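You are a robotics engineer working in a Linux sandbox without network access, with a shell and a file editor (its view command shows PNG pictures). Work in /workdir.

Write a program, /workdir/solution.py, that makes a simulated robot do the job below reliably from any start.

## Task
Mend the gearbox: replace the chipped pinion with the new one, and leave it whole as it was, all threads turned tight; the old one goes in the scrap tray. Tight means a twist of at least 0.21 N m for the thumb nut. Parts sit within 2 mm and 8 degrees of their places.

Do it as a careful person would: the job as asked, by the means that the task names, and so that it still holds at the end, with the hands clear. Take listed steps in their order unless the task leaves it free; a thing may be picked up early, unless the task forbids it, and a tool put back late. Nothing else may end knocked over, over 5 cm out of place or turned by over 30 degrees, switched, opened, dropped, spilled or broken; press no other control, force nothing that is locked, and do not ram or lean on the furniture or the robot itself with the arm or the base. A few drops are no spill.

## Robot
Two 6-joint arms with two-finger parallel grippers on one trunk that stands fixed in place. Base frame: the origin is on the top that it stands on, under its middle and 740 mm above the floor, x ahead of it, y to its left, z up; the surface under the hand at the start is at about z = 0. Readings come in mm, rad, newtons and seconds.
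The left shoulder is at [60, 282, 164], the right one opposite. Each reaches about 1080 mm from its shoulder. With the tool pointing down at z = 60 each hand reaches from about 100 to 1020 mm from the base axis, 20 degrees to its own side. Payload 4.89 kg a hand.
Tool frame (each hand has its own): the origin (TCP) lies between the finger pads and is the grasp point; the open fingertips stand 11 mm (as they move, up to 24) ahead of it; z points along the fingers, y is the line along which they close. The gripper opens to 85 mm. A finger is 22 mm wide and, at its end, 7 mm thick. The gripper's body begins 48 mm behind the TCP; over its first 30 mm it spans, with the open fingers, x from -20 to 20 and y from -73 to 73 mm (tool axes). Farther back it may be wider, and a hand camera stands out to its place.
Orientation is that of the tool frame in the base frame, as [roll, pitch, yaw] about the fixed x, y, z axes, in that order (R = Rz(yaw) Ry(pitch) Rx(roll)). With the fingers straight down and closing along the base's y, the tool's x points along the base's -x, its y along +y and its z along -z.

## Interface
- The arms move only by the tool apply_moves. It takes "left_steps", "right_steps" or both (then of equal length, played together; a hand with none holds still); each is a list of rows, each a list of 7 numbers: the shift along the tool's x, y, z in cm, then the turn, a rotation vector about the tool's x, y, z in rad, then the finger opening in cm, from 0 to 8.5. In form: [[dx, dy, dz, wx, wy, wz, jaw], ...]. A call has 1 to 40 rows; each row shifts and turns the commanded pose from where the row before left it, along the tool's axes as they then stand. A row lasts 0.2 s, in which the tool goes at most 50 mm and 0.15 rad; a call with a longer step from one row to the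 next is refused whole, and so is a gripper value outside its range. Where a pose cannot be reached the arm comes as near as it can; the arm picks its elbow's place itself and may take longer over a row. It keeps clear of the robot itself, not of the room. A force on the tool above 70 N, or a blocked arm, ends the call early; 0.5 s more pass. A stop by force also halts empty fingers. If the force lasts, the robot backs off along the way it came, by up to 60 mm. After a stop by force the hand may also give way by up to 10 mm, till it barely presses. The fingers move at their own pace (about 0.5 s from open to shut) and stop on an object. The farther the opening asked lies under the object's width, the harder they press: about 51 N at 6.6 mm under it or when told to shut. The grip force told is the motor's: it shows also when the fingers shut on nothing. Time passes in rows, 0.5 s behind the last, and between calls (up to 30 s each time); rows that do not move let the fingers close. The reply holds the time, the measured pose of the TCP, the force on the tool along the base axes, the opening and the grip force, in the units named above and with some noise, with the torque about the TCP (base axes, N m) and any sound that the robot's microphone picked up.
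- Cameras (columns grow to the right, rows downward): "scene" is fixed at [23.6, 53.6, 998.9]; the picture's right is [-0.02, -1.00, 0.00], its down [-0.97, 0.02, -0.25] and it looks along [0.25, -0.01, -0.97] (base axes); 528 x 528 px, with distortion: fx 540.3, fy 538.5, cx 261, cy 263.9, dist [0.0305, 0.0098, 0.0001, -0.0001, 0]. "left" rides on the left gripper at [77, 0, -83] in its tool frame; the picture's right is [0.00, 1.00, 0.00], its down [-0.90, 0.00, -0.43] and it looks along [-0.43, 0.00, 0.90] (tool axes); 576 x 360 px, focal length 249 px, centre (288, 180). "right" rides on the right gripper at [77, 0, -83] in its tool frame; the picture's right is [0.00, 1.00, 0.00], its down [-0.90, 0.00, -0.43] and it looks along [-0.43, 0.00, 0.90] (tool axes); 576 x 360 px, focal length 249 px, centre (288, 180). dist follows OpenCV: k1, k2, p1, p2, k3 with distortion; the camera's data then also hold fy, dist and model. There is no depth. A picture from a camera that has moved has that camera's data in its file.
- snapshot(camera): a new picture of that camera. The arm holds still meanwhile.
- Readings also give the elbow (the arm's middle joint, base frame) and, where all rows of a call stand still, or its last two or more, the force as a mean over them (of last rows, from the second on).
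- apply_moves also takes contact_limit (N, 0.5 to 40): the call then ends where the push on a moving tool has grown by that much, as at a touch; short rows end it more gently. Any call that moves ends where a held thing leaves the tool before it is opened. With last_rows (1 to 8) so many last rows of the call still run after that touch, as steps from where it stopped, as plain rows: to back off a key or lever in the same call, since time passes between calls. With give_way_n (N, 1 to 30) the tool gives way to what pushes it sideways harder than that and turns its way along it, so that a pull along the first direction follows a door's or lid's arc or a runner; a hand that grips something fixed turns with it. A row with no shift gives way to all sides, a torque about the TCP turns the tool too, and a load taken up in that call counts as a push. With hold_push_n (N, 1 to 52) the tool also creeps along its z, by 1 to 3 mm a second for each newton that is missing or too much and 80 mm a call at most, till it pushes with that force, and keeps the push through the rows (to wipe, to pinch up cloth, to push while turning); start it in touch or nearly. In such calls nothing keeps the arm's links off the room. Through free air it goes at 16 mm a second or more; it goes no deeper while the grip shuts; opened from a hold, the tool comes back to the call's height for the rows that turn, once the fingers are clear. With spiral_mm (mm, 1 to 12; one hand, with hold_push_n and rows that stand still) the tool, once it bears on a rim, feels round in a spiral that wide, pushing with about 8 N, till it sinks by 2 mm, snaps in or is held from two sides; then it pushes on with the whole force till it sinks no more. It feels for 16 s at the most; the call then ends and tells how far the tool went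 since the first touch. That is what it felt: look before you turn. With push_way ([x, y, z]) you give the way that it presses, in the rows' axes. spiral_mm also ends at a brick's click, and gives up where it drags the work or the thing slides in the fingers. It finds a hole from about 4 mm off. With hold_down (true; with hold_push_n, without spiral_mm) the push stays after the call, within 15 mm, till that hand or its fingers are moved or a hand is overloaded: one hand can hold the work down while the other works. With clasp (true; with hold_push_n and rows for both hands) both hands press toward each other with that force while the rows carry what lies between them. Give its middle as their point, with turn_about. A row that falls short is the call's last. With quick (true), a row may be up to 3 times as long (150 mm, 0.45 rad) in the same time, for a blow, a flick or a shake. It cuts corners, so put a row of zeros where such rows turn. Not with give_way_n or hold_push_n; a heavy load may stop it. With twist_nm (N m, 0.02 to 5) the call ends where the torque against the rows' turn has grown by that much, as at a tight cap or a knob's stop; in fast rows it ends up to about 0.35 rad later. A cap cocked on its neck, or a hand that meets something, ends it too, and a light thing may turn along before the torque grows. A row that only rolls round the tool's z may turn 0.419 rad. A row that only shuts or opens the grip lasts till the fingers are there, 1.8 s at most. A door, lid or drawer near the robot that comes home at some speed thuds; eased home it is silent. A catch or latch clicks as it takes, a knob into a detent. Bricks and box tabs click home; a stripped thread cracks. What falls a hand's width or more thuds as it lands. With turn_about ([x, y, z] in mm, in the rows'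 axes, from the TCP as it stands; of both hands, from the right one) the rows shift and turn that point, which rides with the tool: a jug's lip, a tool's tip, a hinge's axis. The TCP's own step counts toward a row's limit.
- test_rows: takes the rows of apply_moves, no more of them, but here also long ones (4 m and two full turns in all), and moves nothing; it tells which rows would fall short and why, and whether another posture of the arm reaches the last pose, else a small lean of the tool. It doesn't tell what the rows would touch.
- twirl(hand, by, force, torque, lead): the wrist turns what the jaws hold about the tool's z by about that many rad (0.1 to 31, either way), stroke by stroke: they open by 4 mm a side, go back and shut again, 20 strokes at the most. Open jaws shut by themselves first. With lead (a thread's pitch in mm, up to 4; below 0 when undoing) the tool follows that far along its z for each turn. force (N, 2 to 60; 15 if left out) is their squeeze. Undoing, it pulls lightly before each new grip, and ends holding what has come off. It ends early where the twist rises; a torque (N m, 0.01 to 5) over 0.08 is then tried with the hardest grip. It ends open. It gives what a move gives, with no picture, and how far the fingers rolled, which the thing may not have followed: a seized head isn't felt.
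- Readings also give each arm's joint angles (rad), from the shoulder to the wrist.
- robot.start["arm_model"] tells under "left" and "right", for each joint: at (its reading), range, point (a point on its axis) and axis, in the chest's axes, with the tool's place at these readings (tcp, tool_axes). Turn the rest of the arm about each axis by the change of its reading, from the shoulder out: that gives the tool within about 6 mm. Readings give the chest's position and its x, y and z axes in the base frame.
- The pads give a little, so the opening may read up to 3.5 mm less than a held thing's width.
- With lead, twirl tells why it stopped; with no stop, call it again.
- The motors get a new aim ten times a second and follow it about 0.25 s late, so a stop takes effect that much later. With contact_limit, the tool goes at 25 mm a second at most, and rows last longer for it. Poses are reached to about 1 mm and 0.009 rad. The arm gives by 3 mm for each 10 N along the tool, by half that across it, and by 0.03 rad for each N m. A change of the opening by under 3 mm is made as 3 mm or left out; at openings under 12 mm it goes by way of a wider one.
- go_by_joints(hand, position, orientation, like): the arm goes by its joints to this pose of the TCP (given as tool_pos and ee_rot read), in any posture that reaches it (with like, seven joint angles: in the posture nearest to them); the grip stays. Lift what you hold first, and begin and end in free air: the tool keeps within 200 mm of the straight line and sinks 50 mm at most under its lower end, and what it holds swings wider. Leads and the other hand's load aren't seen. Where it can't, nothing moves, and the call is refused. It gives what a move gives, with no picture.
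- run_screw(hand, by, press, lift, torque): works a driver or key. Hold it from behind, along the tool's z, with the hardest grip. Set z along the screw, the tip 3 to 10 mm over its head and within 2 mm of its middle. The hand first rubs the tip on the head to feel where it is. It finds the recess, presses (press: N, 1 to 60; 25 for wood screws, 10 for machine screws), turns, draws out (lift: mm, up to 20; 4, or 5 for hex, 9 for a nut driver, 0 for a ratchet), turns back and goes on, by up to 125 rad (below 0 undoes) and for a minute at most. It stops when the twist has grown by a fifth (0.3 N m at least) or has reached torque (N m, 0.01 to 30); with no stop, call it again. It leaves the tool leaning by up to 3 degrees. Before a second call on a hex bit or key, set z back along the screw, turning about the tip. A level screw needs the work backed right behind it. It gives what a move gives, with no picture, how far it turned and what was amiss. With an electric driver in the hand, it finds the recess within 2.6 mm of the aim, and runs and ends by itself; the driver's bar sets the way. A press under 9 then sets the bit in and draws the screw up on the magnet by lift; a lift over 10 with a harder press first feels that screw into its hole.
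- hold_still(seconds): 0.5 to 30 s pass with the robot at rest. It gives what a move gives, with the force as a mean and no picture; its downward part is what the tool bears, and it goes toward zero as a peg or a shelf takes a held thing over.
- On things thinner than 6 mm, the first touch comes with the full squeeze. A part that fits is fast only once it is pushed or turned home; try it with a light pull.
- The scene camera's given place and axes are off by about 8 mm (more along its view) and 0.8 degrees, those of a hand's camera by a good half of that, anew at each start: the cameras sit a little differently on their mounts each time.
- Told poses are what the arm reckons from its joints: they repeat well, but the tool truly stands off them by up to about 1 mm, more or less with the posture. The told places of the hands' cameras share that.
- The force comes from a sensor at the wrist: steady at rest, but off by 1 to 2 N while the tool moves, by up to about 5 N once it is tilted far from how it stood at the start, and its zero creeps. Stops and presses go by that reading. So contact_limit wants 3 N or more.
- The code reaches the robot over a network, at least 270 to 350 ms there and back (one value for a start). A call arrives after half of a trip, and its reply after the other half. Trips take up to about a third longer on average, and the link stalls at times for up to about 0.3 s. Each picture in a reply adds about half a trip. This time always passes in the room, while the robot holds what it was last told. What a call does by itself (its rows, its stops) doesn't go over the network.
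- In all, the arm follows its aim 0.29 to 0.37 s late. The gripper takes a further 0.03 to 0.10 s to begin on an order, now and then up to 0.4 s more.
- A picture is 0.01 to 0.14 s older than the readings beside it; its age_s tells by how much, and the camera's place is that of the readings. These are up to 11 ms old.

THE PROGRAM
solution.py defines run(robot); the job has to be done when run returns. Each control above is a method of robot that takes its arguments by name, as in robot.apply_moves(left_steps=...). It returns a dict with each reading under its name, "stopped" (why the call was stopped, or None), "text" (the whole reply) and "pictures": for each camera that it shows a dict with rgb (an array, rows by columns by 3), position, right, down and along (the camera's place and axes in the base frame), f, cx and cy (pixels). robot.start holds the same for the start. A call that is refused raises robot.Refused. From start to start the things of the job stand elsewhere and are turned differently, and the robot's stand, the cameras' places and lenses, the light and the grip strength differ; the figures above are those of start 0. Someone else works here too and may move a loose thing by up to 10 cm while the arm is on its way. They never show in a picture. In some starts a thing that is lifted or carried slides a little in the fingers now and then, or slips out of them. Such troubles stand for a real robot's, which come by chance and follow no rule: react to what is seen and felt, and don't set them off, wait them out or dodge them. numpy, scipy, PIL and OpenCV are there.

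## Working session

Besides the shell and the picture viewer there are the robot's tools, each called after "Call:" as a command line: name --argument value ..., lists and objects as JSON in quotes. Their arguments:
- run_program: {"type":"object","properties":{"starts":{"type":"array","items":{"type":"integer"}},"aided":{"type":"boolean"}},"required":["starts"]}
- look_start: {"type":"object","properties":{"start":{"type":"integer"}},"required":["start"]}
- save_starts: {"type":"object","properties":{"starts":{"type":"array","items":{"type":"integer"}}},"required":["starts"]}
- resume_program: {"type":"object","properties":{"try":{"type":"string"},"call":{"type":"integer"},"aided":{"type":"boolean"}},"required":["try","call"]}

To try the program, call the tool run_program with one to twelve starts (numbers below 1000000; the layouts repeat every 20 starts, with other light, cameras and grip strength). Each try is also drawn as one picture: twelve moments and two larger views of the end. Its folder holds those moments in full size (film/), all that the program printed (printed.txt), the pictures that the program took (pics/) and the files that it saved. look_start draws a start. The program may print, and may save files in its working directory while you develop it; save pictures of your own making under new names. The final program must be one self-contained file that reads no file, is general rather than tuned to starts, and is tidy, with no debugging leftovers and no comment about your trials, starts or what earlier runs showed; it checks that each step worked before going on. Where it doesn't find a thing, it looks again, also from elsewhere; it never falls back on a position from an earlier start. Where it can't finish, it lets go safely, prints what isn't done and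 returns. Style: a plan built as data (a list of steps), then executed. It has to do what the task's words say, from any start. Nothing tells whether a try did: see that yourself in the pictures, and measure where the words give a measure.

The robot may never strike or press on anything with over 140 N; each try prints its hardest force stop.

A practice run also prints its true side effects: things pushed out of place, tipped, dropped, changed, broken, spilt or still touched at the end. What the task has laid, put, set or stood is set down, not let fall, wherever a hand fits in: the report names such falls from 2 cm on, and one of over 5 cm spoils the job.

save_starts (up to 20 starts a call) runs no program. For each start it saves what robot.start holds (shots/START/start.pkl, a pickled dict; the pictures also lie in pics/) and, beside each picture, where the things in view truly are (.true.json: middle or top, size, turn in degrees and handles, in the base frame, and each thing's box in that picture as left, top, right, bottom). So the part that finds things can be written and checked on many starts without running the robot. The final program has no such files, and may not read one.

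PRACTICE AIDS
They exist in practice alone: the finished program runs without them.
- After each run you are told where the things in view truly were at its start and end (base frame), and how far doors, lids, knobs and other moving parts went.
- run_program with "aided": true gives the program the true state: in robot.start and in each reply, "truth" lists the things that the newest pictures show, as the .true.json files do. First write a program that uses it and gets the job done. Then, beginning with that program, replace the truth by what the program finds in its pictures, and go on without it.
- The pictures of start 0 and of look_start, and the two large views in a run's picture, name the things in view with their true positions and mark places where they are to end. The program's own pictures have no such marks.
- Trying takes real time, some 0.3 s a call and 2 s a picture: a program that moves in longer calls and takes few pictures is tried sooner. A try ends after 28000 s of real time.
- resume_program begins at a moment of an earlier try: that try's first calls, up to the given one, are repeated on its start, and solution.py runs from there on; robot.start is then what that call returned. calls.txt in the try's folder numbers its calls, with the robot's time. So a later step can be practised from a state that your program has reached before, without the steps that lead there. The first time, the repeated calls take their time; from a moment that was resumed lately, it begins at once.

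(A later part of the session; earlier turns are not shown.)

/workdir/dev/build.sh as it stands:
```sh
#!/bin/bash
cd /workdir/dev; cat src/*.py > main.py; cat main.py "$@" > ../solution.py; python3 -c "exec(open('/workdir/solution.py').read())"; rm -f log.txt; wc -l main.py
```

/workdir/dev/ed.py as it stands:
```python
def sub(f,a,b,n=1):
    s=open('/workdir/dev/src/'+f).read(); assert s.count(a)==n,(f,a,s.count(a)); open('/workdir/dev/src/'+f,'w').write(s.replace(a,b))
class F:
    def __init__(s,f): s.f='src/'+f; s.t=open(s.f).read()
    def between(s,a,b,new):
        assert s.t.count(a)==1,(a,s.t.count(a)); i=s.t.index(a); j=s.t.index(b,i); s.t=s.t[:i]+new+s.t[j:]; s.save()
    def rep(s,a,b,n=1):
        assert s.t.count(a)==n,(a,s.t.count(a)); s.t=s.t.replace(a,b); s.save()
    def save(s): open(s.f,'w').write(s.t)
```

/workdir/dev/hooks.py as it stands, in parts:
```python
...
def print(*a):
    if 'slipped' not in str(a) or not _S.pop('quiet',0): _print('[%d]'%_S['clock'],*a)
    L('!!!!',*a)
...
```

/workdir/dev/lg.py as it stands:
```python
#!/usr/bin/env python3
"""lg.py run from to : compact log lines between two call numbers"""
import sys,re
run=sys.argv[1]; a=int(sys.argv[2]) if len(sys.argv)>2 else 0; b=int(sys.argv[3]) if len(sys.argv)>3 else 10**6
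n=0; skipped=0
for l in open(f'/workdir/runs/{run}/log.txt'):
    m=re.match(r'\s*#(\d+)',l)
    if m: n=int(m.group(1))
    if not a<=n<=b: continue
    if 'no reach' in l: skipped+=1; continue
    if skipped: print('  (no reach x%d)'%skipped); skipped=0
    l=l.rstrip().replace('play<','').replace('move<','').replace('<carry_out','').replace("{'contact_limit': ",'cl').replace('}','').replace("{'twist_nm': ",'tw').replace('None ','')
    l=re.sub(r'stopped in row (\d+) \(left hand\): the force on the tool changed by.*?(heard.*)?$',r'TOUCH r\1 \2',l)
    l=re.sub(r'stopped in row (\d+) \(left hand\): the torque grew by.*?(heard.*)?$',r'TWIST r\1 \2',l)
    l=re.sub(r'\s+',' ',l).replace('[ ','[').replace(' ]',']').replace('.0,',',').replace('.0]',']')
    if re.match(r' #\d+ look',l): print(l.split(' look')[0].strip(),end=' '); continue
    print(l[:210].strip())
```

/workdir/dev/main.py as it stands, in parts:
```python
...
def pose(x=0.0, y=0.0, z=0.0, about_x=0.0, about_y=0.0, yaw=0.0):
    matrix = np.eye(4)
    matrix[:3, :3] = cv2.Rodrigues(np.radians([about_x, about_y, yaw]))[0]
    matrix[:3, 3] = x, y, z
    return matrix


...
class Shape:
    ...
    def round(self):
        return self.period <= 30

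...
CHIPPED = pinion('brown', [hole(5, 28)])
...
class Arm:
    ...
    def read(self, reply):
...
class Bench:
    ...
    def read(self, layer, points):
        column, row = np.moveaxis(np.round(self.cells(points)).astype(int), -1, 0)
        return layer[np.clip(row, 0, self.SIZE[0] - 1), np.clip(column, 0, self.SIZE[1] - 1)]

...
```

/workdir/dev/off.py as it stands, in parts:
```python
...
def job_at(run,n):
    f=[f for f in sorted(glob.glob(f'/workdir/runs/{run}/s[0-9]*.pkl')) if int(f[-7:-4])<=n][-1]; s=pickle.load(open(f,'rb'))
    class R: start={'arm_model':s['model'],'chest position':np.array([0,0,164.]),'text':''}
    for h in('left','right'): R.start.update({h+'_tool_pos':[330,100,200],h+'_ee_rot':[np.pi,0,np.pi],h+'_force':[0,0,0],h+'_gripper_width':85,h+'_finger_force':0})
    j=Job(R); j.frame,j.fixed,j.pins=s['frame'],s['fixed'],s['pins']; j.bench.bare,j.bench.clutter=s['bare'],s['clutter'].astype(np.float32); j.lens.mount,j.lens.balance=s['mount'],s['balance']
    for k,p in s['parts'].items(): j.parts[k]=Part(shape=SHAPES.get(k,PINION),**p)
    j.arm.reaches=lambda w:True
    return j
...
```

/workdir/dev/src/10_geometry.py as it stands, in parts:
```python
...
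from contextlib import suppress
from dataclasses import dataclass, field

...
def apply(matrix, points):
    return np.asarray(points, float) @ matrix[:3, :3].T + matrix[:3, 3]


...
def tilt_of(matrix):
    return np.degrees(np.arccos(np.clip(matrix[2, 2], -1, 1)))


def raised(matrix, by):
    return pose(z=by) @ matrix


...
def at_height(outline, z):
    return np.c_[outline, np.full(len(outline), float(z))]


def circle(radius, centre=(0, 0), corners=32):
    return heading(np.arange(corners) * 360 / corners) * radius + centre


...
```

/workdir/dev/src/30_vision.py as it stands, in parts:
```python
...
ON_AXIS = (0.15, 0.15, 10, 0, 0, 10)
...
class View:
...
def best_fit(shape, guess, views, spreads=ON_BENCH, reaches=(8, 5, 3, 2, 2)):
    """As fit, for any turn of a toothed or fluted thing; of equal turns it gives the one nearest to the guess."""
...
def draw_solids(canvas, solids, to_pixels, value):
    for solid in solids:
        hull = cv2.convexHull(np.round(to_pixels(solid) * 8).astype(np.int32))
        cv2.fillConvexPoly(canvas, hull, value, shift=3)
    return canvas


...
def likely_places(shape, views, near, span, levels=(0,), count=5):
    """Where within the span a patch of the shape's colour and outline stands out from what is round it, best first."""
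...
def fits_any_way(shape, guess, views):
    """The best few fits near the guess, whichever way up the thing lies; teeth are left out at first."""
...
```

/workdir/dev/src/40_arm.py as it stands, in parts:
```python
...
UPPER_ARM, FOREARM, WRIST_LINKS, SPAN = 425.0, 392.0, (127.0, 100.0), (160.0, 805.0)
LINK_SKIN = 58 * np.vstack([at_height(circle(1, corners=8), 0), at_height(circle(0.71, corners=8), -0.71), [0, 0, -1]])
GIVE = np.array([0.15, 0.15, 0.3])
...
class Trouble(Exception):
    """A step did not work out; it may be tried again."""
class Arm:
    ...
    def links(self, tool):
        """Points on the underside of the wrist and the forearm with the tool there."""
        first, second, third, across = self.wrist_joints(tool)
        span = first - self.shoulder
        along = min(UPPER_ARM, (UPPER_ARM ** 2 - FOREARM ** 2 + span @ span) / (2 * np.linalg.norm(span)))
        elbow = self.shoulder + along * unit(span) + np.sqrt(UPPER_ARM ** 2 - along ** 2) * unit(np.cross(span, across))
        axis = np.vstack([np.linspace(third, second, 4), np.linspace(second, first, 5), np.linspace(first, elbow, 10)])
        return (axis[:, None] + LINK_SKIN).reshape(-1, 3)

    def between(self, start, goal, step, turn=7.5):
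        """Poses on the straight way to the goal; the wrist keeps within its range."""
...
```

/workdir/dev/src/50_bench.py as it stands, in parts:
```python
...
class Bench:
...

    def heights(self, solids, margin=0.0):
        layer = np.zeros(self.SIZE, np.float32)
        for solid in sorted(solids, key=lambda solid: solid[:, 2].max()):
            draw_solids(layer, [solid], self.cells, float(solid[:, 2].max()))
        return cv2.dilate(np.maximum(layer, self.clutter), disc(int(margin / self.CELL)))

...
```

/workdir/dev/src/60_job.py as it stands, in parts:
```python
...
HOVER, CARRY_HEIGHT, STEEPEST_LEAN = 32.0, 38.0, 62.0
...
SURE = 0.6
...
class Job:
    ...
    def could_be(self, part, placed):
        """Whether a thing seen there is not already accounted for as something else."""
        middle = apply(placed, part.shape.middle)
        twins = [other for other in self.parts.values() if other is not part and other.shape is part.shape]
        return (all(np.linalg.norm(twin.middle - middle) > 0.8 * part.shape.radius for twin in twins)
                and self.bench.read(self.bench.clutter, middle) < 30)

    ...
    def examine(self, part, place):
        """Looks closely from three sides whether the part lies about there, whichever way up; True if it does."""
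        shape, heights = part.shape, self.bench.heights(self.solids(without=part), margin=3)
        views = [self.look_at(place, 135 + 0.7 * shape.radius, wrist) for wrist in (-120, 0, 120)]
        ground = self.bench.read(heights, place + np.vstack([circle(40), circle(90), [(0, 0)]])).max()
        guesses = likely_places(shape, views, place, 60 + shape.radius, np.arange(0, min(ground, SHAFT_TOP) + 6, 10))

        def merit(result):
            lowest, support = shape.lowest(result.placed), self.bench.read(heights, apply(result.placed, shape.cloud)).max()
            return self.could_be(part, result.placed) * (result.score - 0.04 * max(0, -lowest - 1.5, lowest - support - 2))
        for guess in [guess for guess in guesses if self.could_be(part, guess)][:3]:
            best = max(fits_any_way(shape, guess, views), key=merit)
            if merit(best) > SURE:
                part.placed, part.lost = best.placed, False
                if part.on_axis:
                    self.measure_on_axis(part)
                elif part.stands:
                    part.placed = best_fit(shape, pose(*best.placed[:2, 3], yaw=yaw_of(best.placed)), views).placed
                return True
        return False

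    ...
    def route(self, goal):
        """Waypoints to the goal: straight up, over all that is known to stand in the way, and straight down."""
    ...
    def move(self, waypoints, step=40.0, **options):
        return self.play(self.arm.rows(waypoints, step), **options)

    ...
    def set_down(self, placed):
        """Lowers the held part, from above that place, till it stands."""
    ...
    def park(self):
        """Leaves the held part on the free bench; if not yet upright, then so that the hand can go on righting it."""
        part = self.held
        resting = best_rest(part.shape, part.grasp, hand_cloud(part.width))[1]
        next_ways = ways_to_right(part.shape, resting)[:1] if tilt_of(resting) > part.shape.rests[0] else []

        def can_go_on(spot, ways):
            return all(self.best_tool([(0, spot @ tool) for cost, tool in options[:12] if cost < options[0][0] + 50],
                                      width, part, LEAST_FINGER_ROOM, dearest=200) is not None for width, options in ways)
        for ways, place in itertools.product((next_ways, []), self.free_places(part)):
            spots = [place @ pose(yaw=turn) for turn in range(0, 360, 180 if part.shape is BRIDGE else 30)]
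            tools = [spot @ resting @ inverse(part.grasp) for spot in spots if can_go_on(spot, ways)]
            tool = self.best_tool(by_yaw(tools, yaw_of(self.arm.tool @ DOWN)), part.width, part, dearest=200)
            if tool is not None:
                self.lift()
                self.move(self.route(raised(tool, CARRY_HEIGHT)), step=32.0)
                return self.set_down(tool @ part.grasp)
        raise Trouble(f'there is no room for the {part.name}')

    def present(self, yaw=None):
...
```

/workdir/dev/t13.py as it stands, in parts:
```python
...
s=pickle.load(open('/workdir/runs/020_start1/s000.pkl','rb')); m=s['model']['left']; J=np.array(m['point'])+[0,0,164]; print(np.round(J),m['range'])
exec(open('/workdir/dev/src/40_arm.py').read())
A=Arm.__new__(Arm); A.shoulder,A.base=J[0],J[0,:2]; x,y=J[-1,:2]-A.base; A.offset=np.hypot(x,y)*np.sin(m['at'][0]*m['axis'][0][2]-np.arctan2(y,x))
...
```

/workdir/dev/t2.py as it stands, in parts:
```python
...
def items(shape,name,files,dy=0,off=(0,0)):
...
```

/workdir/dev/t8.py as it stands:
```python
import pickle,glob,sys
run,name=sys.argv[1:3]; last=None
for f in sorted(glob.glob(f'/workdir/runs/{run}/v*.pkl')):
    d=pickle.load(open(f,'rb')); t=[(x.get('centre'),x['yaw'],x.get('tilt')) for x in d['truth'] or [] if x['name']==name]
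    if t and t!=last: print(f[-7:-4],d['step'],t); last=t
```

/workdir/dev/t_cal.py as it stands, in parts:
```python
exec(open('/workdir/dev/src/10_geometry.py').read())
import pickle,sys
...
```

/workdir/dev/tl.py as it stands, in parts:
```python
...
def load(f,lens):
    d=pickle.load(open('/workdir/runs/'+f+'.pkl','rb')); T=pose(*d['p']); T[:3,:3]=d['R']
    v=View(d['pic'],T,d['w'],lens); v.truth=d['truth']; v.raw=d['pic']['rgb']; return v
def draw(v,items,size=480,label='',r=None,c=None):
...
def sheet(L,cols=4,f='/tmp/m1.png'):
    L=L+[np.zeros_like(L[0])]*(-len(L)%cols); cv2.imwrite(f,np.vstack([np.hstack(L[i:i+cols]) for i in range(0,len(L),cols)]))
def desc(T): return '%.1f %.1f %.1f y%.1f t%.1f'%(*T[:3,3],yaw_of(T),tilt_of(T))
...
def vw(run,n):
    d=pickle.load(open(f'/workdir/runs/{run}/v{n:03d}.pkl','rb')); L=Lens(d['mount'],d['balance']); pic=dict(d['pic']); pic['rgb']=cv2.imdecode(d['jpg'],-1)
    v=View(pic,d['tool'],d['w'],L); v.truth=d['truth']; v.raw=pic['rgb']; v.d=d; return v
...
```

```bash
cd /workdir/dev; sed -i "s/if x\['name'\]==name\]/if x['name']==name and 'centre' in x]/" t8.py; for s in 22 28; do echo == $s; python3 t8.py 022_start$s 'scrap tray' | cut -c1-200 | tail -8; done; ./lg.py 022_start27 54 60; ./lg.py 022_start23 92 114; cat > t20.py <<'EOF'
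exec(open('/workdir/dev/tl.py').read())
L=[]
for run,ns,c,t in [('022_start23',(107,110,113),(281,87,30),0),('022_start21',(205,208,211),(167,41,41),33)]:
    import os
    ns=[int(f[-7:-4]) for f in sorted(glob.glob(f'/workdir/runs/{run}/v*.pkl')) if int(f[-7:-4])<=ns[-1]][-3:]
    V=[vw(run,n) for n in ns]
    G=likely_places(CHIPPED,V,np.array(c[:2])+10,85,np.arange(0,98,10)); print(ns,[desc(g) for g in G])
    g=min(G,key=lambda g:np.linalg.norm(g[:2,3]-c[:2]))
    R=fits_any_way(CHIPPED,g,V); print([(desc(r.placed),round(r.score,2)) for r in R])
    R=fits_any_way(CHIPPED,pose(c[0],c[1],c[2]-16),V); print([(desc(r.placed),round(r.score,2)) for r in R]); r=max(R,key=lambda r:r.score)
    L+=[draw(v,[(CHIPPED,r.placed)],size=380,r=80) for v in V]
sheet(L,3)
EOF
python3 t20.py
```

```text
== 22
007 find the gearbox [([164.0, -222.0, 15.0], -69.0, 0)]
206 undo the right nut [([160.0, -224.0, 15.0], -66.0, 0)]
349 put the chipped pinion in the scrap tray [([159.0, -224.0, 15.0], -66.0, 0)]
== 28
007 find the gearbox [([260.0, -220.0, 15.0], -175.0, 0)]
087 undo the right nut [([260.0, -227.0, 15.0], -174.0, 0)]
#54 = examine left nut True (382.1 398.0 20.2 y-162.0 t177.5) mid [382.4 398.3 9.7] score 0.85 TRUE [382, 397, 11] y-13.0 t180
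#56 t169 _move n16 (401.9 419.8 47.0 y47.0 t57.3) F [-4.8 2.3 0.3] T0.64 w37.2 g0
#57 t172 _move n11 cl5 (392.7 410.2 22.1 y47.0 t57.7) F [-4.9 1.8 0.3] T0.60 w37.2 g0
#58 t174 seize<g n1 (392.8 410.2 22.3 y47.0 t57.7) F [-4.5 2.2 0.8] T0.61 w0.0 g28
!!!! Could not undo the left nut: the fingers have not got the left nut.
#59 t175 let_go n1 (392.8 410.3 22.5 y47.0 t57.7) F [-4.8 2.3 1.1] T0.56 w10.1 g0
#60 t178 let_go n7 (392.3 409.8 150.3 y47.1 t57.6) F [-4.4 2.2 -0.5] T0.57 w10.1 g0
#92 STEP put the chipped pinion in the scrap tray t273
#93 t277 _move n12 (280.9 88.0 72.1 y59.9 t0.5) F [0.1 -0.7 0.5] T0.01 w34.8 g0
#94 t280 _move n6 cl5 (280.5 88.3 55.3 y59.9 t0.3) F [-0.1 0.2 0.6] T0.00 w34.8 g0
#95 t281 seize<g n1 (280.5 88.3 55.5 y60.4 t0.2) F [-0. 0.2 1.1] T0.00 w21.6 g52
= seize chipped pinion (281.1 88.0 16.0 y-9.9 t0.0) mid [281.1 88. 30.] grasp (0.1 -0.5 -39.5 y-70.3 t0.2) score TRUE [281, 88, 30] y-110.0 t0
#96 = pick chipped pinion (281.1 88.0 16.0 y-9.9 t0.0) mid [281.1 88. 30.] grasp (0.1 -0.5 -39.5 y-70.3 t0.2) score [0.19] TRUE [281, 88, 30] y-110.0 t0
#98 t284 _move n4 (280.4 88.2 106.2 y60.4 t0.2) F [0. -0.3 -0.5] T-0.01 w21.6 g52
#99 t285 _move n16 (285.9 62.4 140.5 y55.0 t0.3) F [-0.1 0. 0.] T-0.02 w0.0 g42 stopped in row 5 (left hand): the held thing left the tool; the commanded pose is now the measured one
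!!!! Could not put the chipped pinion in the scrap tray: the chipped pinion has slipped out of the fingers.
#100 t287 let_go n1 (285.8 62.3 140.3 y54.9 t0.2) F [-0.1 0.2 -0.1] T-0.01 w10.0 g0
#101 t288 let_go n1 (285.6 62.4 150.5 y54.9 t0.3) F [-0.1 -0.2 -0.8] T-0.03 w10.0 g0
#103 t291 look_from<look_at n10 (336.0 -194.2 149.1 y40.1 t0.3) F [0. 0. -0.2] T-0.01 w10.0 g0
#104 = is_scrapped chipped pinion False (285.9 62.4 0.0 y0.0 t0.0) mid [285.9 62.4 14.] score 0.67 TRUE [281, 87, 30] y-110.0 t0
#106 t299 look_from<look_at n28 (286.1 62.1 153.0 y-159.3 t0.2) F [0.4 -0.4 0.4] T-0.02 w85.2 g0
#107 #109 t304 look_from<look_at n18 (286.8 62.3 152.2 y-39.2 t0.2) F [0.7 0. -0.3] T-0.03 w85.2 g0
#110 #112 t309 look_from<look_at n17 (286.0 62.3 152.1 y80.6 t0.3) F [0. -0.4 -0.4] T-0.01 w85.2 g0
#113 = examine chipped pinion False (285.9 62.4 0.0 y0.0 t0.0) mid [285.9 62.4 14.] score 0.54 TRUE [281, 87, 30] y-110.0 t0
[107, 110, 113] ['281.0 89.5 0.0 y0.0 t0.0']
[('281.0 88.0 14.5 y-10.4 t1.8', np.float64(0.53)), ('287.7 87.8 32.4 y-11.3 t144.9', np.float64(0.29)), ('279.9 91.7 33.3 y-133.6 t161.1', np.float64(0.37)), ('281.9 86.2 9.9 y-11.4 t10.1', np.float64(0.35)), ('279.4 94.8 30.2 y37.2 t151.5', np.float64(0.31)), ('287.5 84.9 31.4 y-24.2 t139.7', np.float64(0.3))]
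[('280.4 88.9 14.3 y10.6 t11.0', np.float64(0.37)), ('284.6 88.3 15.9 y-10.2 t20.4', np.float64(0.43)), ('274.3 94.9 38.9 y4.0 t128.5', np.float64(0.37)), ('286.8 88.3 15.8 y-8.0 t32.1', np.float64(0.34)), ('280.9 88.1 15.0 y-30.2 t1.1', np.float64(0.55)), ('280.7 90.1 16.5 y-11.9 t11.6', np.float64(0.31))]
[205, 208, 211] ['167.0 43.5 10.0 y0.0 t0.0', '199.5 128.5 0.0 y0.0 t0.0']
[('172.0 47.7 42.7 y73.2 t149.9', np.float64(0.25)), ('166.2 33.6 41.2 y3.7 t128.4', np.float64(0.28)), ('172.0 49.7 42.2 y40.0 t139.5', np.float64(0.27)), ('170.5 51.4 19.2 y1.1 t36.0', np.float64(0.27)), ('167.6 44.1 43.6 y-14.8 t179.7', np.float64(0.29)), ('171.5 48.4 42.9 y-38.5 t151.3', np.float64(0.25))]
[('169.0 47.5 29.2 y-20.8 t32.1', np.float64(0.77)), ('169.0 47.5 29.2 y-0.8 t32.1', np.float64(0.77)), ('169.0 47.5 29.2 y19.2 t32.1', np.float64(0.77)), ('169.0 47.5 29.2 y-0.8 t32.1', np.float64(0.77)), ('169.0 47.5 29.2 y-20.7 t32.1', np.float64(0.77)), ('169.3 46.9 29.0 y-1.3 t28.3', np.float64(0.57))]
```

View /tmp/m1.png

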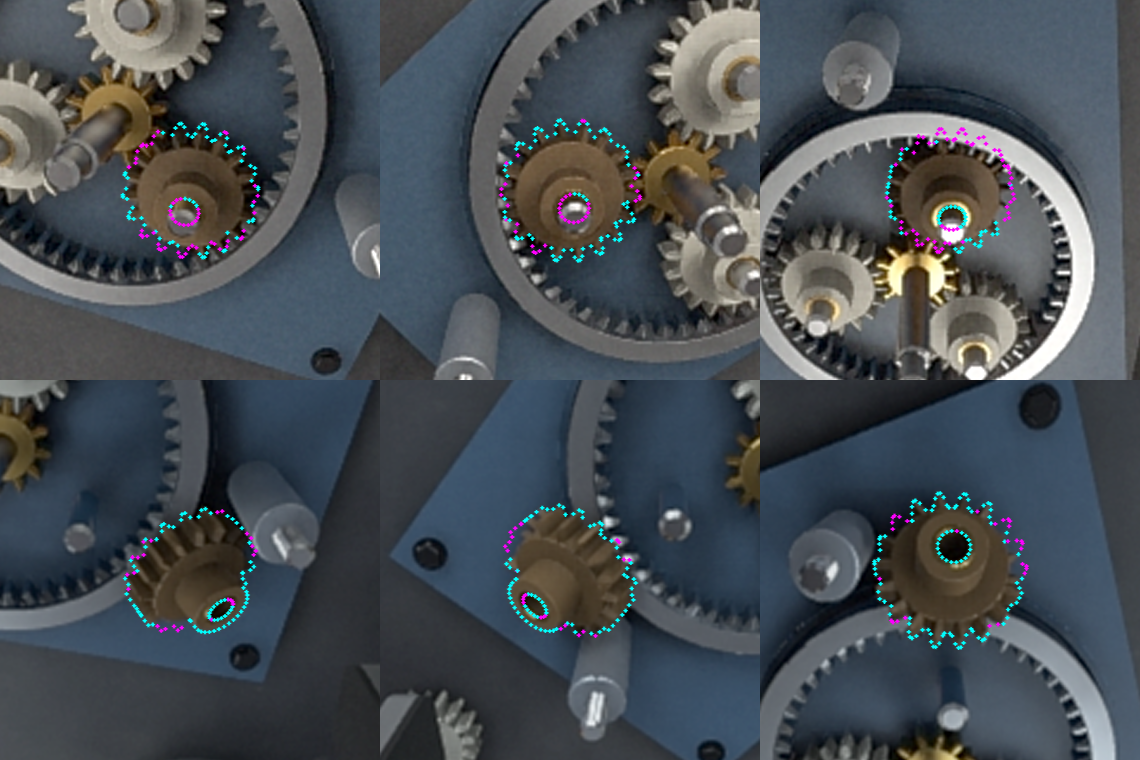

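```bash
cd /workdir/dev; cat > /tmp/e.py <<'EOF'
from ed import *
sub('10_geometry.py',"from dataclasses import dataclass, field","from dataclasses import dataclass, field, replace")
f=F('40_arm.py')
f.rep("LINK_SKIN = 58 * np.vstack([at_height(circle(1, corners=8), 0), at_height(circle(0.71, corners=8), -0.71), [0, 0, -1]])",
"LINK_RADIUS, FOREARM_END_RADIUS = 60.0, 100.0\nUNDERSIDE = np.vstack([at_height(circle(np.sin(a), corners=1 + int(14 * np.sin(a))), -np.cos(a)) for a in np.radians([0, 20, 40, 65, 90])])")
f.rep("        return (axis[:, None] + LINK_SKIN).reshape(-1, 3)","        return np.vstack([*(axis[:, None] + LINK_RADIUS * UNDERSIDE), first + FOREARM_END_RADIUS * UNDERSIDE])")
f=F('50_bench.py')
f.rep("    def heights(self","    def use_up(self, solids):\n        self.bare &= draw_solids(np.zeros(self.SIZE, np.uint8), solids, self.cells, 1) == 0\n\n    def heights(self")
f=F('60_job.py')
f.rep("""                self.move(self.route(raised(tool, CARRY_HEIGHT)), step=32.0)
                return self.set_down(tool @ part.grasp)
        raise Trouble(f'there is no room""","""                self.move(self.route(raised(tool, CARRY_HEIGHT)), step=32.0)
                self.bench.use_up([apply(tool @ part.grasp, part.shape.corners)])
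                return self.set_down(tool @ part.grasp)
        raise Trouble(f'there is no room""")
f.between("        def merit(result):","            if merit(best) > SURE","""        def merit(result):
            lowest, support = shape.lowest(result.placed), self.bench.read(heights, apply(result.placed, shape.cloud)).max()
            seated = replace(part, placed=result.placed, lost=False).on_axis
            afloat = max(0, -lowest - 1.5, lowest - support - 2)
            return self.could_be(part, result.placed) * (result.score + 0.17 * seated - 0.04 * afloat)
        for guess, higher in itertools.product([guess for guess in guesses if self.could_be(part, guess)][:3], (0, 14, -14)):
            if higher and not 0 < guess[2, 3] + higher < ground + 10:
                continue
            best = max(fits_any_way(shape, raised(guess, higher), views), key=merit)
""")
EOF
PYTHONPATH=. python3 /tmp/e.py; ./build.sh; cat > t21.py <<'EOF'
exec(open('/workdir/dev/off.py').read())
from multiprocessing import Pool
def vw(run,n,L):
    d=pickle.load(open(f'/workdir/runs/{run}/v{n:03d}.pkl','rb')); pic=dict(d['pic']); pic['rgb']=cv2.imdecode(d['jpg'],-1)
    v=View(pic,d['tool'],d['w'],L); v.truth=d['truth']; v.raw=pic['rgb']; v.d=d; return v
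def ex(a):
    run,n,name=a
    j=job_at(run,n); ns=[int(f[-7:-4]) for f in sorted(glob.glob(f'/workdir/runs/{run}/v*.pkl')) if int(f[-7:-4])<=n][-3:]
    V=[vw(run,k,j.lens) for k in ns]
    for k,(pl,seat,gr) in V[-1].d['parts'].items(): j.parts[k].placed=pl
    it=iter(V); j.look_at=lambda *a:next(it); j.look=lambda:V[-1]; p=j.parts[name]; p.lost=True; t0=time.time()
    r=j.examine(p,V[1].tool[:2,3]); return a,r,p.middle,round(tilt_of(p.placed)),round(time.time()-t0)
if __name__=='__main__':
  C=[('022_start23',n,'chipped pinion') for n in (113,128,140,173,188,202)]+[('022_start21',n,'chipped pinion') for n in (211,223,232)]+[('022_start30',n,'knob') for n in (430,455,468)]
  cv2.setNumThreads(1)
  with Pool(2) as p:
    for r in p.map(ex,C,1): print(r)
EOF
python3 t21.py
```

```text
1446 main.py
(('022_start23', 113, 'chipped pinion'), True, array([281.,  88.,  30.]), 0, 3)
(('022_start23', 128, 'chipped pinion'), False, array([285.9,  62.4,  14. ]), 0, 4)
(('022_start23', 140, 'chipped pinion'), True, array([281.,  88.,  30.]), 0, 3)
(('022_start23', 173, 'chipped pinion'), True, array([281.,  88.,  30.]), 0, 5)
(('022_start23', 188, 'chipped pinion'), False, array([285.9,  62.4,  14. ]), 0, 4)
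(('022_start23', 202, 'chipped pinion'), False, array([285.9,  62.4,  14. ]), 0, 6)
(('022_start21', 211, 'chipped pinion'), True, array([166.1,  40.6,  41. ]), 32, 5)
(('022_start21', 223, 'chipped pinion'), False, array([185. ,  73.6,  14. ]), 0, 9)
(('022_start21', 232, 'chipped pinion'), False, array([185. ,  73.6,  14. ]), 0, 4)
(('022_start30', 430, 'knob'), True, array([323.1,  87.1,  31.7]), 1, 10)
(('022_start30', 455, 'knob'), False, array([323.4,  87.3,  31.5]), 1, 6)
(('022_start30', 468, 'knob'), False, array([323.4,  87.3,  31.5]), 1, 10)
```

```bash
cd /workdir/dev; cat > t22.py <<'EOF'
exec(open('/workdir/dev/t21.py').read().split("def ex(")[0])
import re,collections
C=[]
for f in sorted(glob.glob('/workdir/runs/02[12]_*/log.txt')):
    n=0
    for l in open(f):
        m=re.match(r'\s*#(\d+)',l)
        if m: n=int(m.group(1))
        m=re.match(r'\s*= examine (.*?) (True|False)',l)
        if m: C.append((f.split('/')[-2],n,m.group(1)))
def ex(a):
    run,n,name=a
    j=job_at(run,n); ns=[int(f[-7:-4]) for f in sorted(glob.glob(f'/workdir/runs/{run}/v*.pkl')) if int(f[-7:-4])<=n][-3:]
    V=[vw(run,k,j.lens) for k in ns]; out=[]
    if np.linalg.norm(V[1].tool[:2,3]-j.frame[:2,3])>200: return []
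    for k,(pl,seat,gr) in V[-1].d['parts'].items():
        if seat is None: continue
        S=j.parts[k].shape; r=best_fit(S,seat,V,ON_AXIS); nm={'knob':'drive knob','left nut':'thumb nut','right nut':'thumb nut','bridge':'bearing bridge','spider':'pin spider','new pinion':'pinion','chipped pinion':'chipped pinion'}[k]
        there=any(t['name']==nm and 'centre' in t and np.linalg.norm(np.array(t['centre'])-apply(seat,S.middle))<13 for v in V for t in v.truth or [])
        out.append((k,there,round(float(r.score),2),np.linalg.norm(V[1].tool[:2,3]-seat[:2,3])))
    return out
cv2.setNumThreads(1); D=collections.defaultdict(list)
with Pool(2) as p:
    for r in p.map(ex,C,1):
        for k,t,s,d in r:
            if not t or d<70: D[k,t].append(s)
for k in sorted(D): print(k,len(D[k]),sorted(D[k],reverse=not k[1])[:8])
EOF
python3 t22.py
```

```text
('bridge', False) 33 [0.99, 0.92, 0.28, 0.27, 0.23, 0.22, 0.19, 0.18]
('bridge', True) 14 [0.66, 0.66, 0.66, 0.66, 0.67, 0.69, 0.69, 0.71]
('chipped pinion', False) 38 [0.56, 0.39, 0.36, 0.29, 0.28, 0.25, 0.25, 0.22]
('chipped pinion', True) 6 [0.53, 0.53, 0.53, 0.54, 0.54, 0.54]
('knob', False) 95 [0.16, 0.16, 0.16, 0.15, 0.14, 0.13, 0.13, 0.13]
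('left nut', False) 66 [0.21, 0.08, 0.08, 0.08, 0.07, 0.06, 0.06, 0.06]
('left nut', True) 2 [0.99, 1.0]
('new pinion', False) 31 [0.44, 0.42, 0.4, 0.39, 0.38, 0.37, 0.25, 0.23]
('new pinion', True) 3 [0.25, 0.27, 0.34]
('right nut', False) 67 [0.24, 0.15, 0.13, 0.12, 0.12, 0.12, 0.12, 0.11]
('right nut', True) 11 [0.93, 0.95, 0.95, 0.97, 0.97, 0.97, 0.99, 0.99]
('spider', False) 32 [0.6, 0.45, 0.1, 0.1, 0.1, 0.1, 0.1, 0.1]
('spider', True) 14 [0.36, 0.38, 0.39, 0.39, 0.4, 0.4, 0.41, 0.42]
```

```bash
cd /workdir/dev; cat > /tmp/e.py <<'EOF'
from ed import *
f=F('60_job.py')
f.between("        for guess, higher in itertools.product([guess","                part.placed, part.lost = best.placed, False","""
        def attempts():
            for guess, higher in itertools.product([guess for guess in guesses if self.could_be(part, guess)][:3], (0, 14, -14)):
                if not higher or 0 < guess[2, 3] + higher < ground + 10:
                    yield max(fits_any_way(shape, raised(guess, higher), views), key=merit)
            if part.seat is not None:
                yield best_fit(shape, part.seat, views, ON_AXIS)
        for best in attempts():
            if merit(best) > SURE:
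""")
EOF
PYTHONPATH=. python3 /tmp/e.py; sed -n '/def examine/,/def suspects/p' src/60_job.py; ./build.sh hooks.py; python3 t19.py | head -12
```

```text
    def examine(self, part, place):
        """Looks closely from three sides whether the part lies about there, whichever way up; True if it does."""
        shape, heights = part.shape, self.bench.heights(self.solids(without=part), margin=3)
        views = [self.look_at(place, 135 + 0.7 * shape.radius, wrist) for wrist in (-120, 0, 120)]
        ground = self.bench.read(heights, place + np.vstack([circle(40), circle(90), [(0, 0)]])).max()
        guesses = likely_places(shape, views, place, 60 + shape.radius, np.arange(0, min(ground, SHAFT_TOP) + 6, 10))

        def merit(result):
            lowest, support = shape.lowest(result.placed), self.bench.read(heights, apply(result.placed, shape.cloud)).max()
            seated = replace(part, placed=result.placed, lost=False).on_axis
            afloat = max(0, -lowest - 1.5, lowest - support - 2)
            return self.could_be(part, result.placed) * (result.score + 0.17 * seated - 0.04 * afloat)

        def attempts():
            for guess, higher in itertools.product([guess for guess in guesses if self.could_be(part, guess)][:3], (0, 14, -14)):
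                if not higher or 0 < guess[2, 3] + higher < ground + 10:
                    yield max(fits_any_way(shape, raised(guess, higher), views), key=merit)
            if part.seat is not None:
                yield best_fit(shape, part.seat, views, ON_AXIS)
        for best in attempts():
            if merit(best) > SURE:
                part.placed, part.lost = best.placed, False
                if part.on_axis:
                    self.measure_on_axis(part)
                elif part.stands:
                    part.placed = best_fit(shape, pose(*best.placed[:2, 3], yaw=yaw_of(best.placed)), views).placed
                return True
        return False

    def suspects(self, part):
1450 main.py
new pinion 137 0 
    w49 lean-37 -> tilt 38 lean+62 fall -0.0 at [166.4 -75. ] 0.8s
new pinion 137 90 
    w49 lean+10 -> tilt 136 lean+4 fall 0.0 at [ 213.1 -126.9] 1.2s
    w49 lean-36 -> tilt 38 lean+62 fall 0.0 at [ 292.8 -218.3] 0.8s
new pinion 137 180 
    w49 lean-47 -> tilt 28 lean+62 fall 0.0 at [471.7 440.7] 0.8s
new pinion 137 270 
    w49 lean+54 -> tilt 43 lean-47 fall 0.0 at [316.7 -34.8] 0.8s
new pinion 180 30 
    w49 lean+0 -> tilt 136 lean-44 fall -0.0 at [  90.3 -105. ] 2.1s
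    w49 lean-36 -> tilt 38 lean+62 fall -0.0 at [ 377.5 -289.3] 0.7s
```

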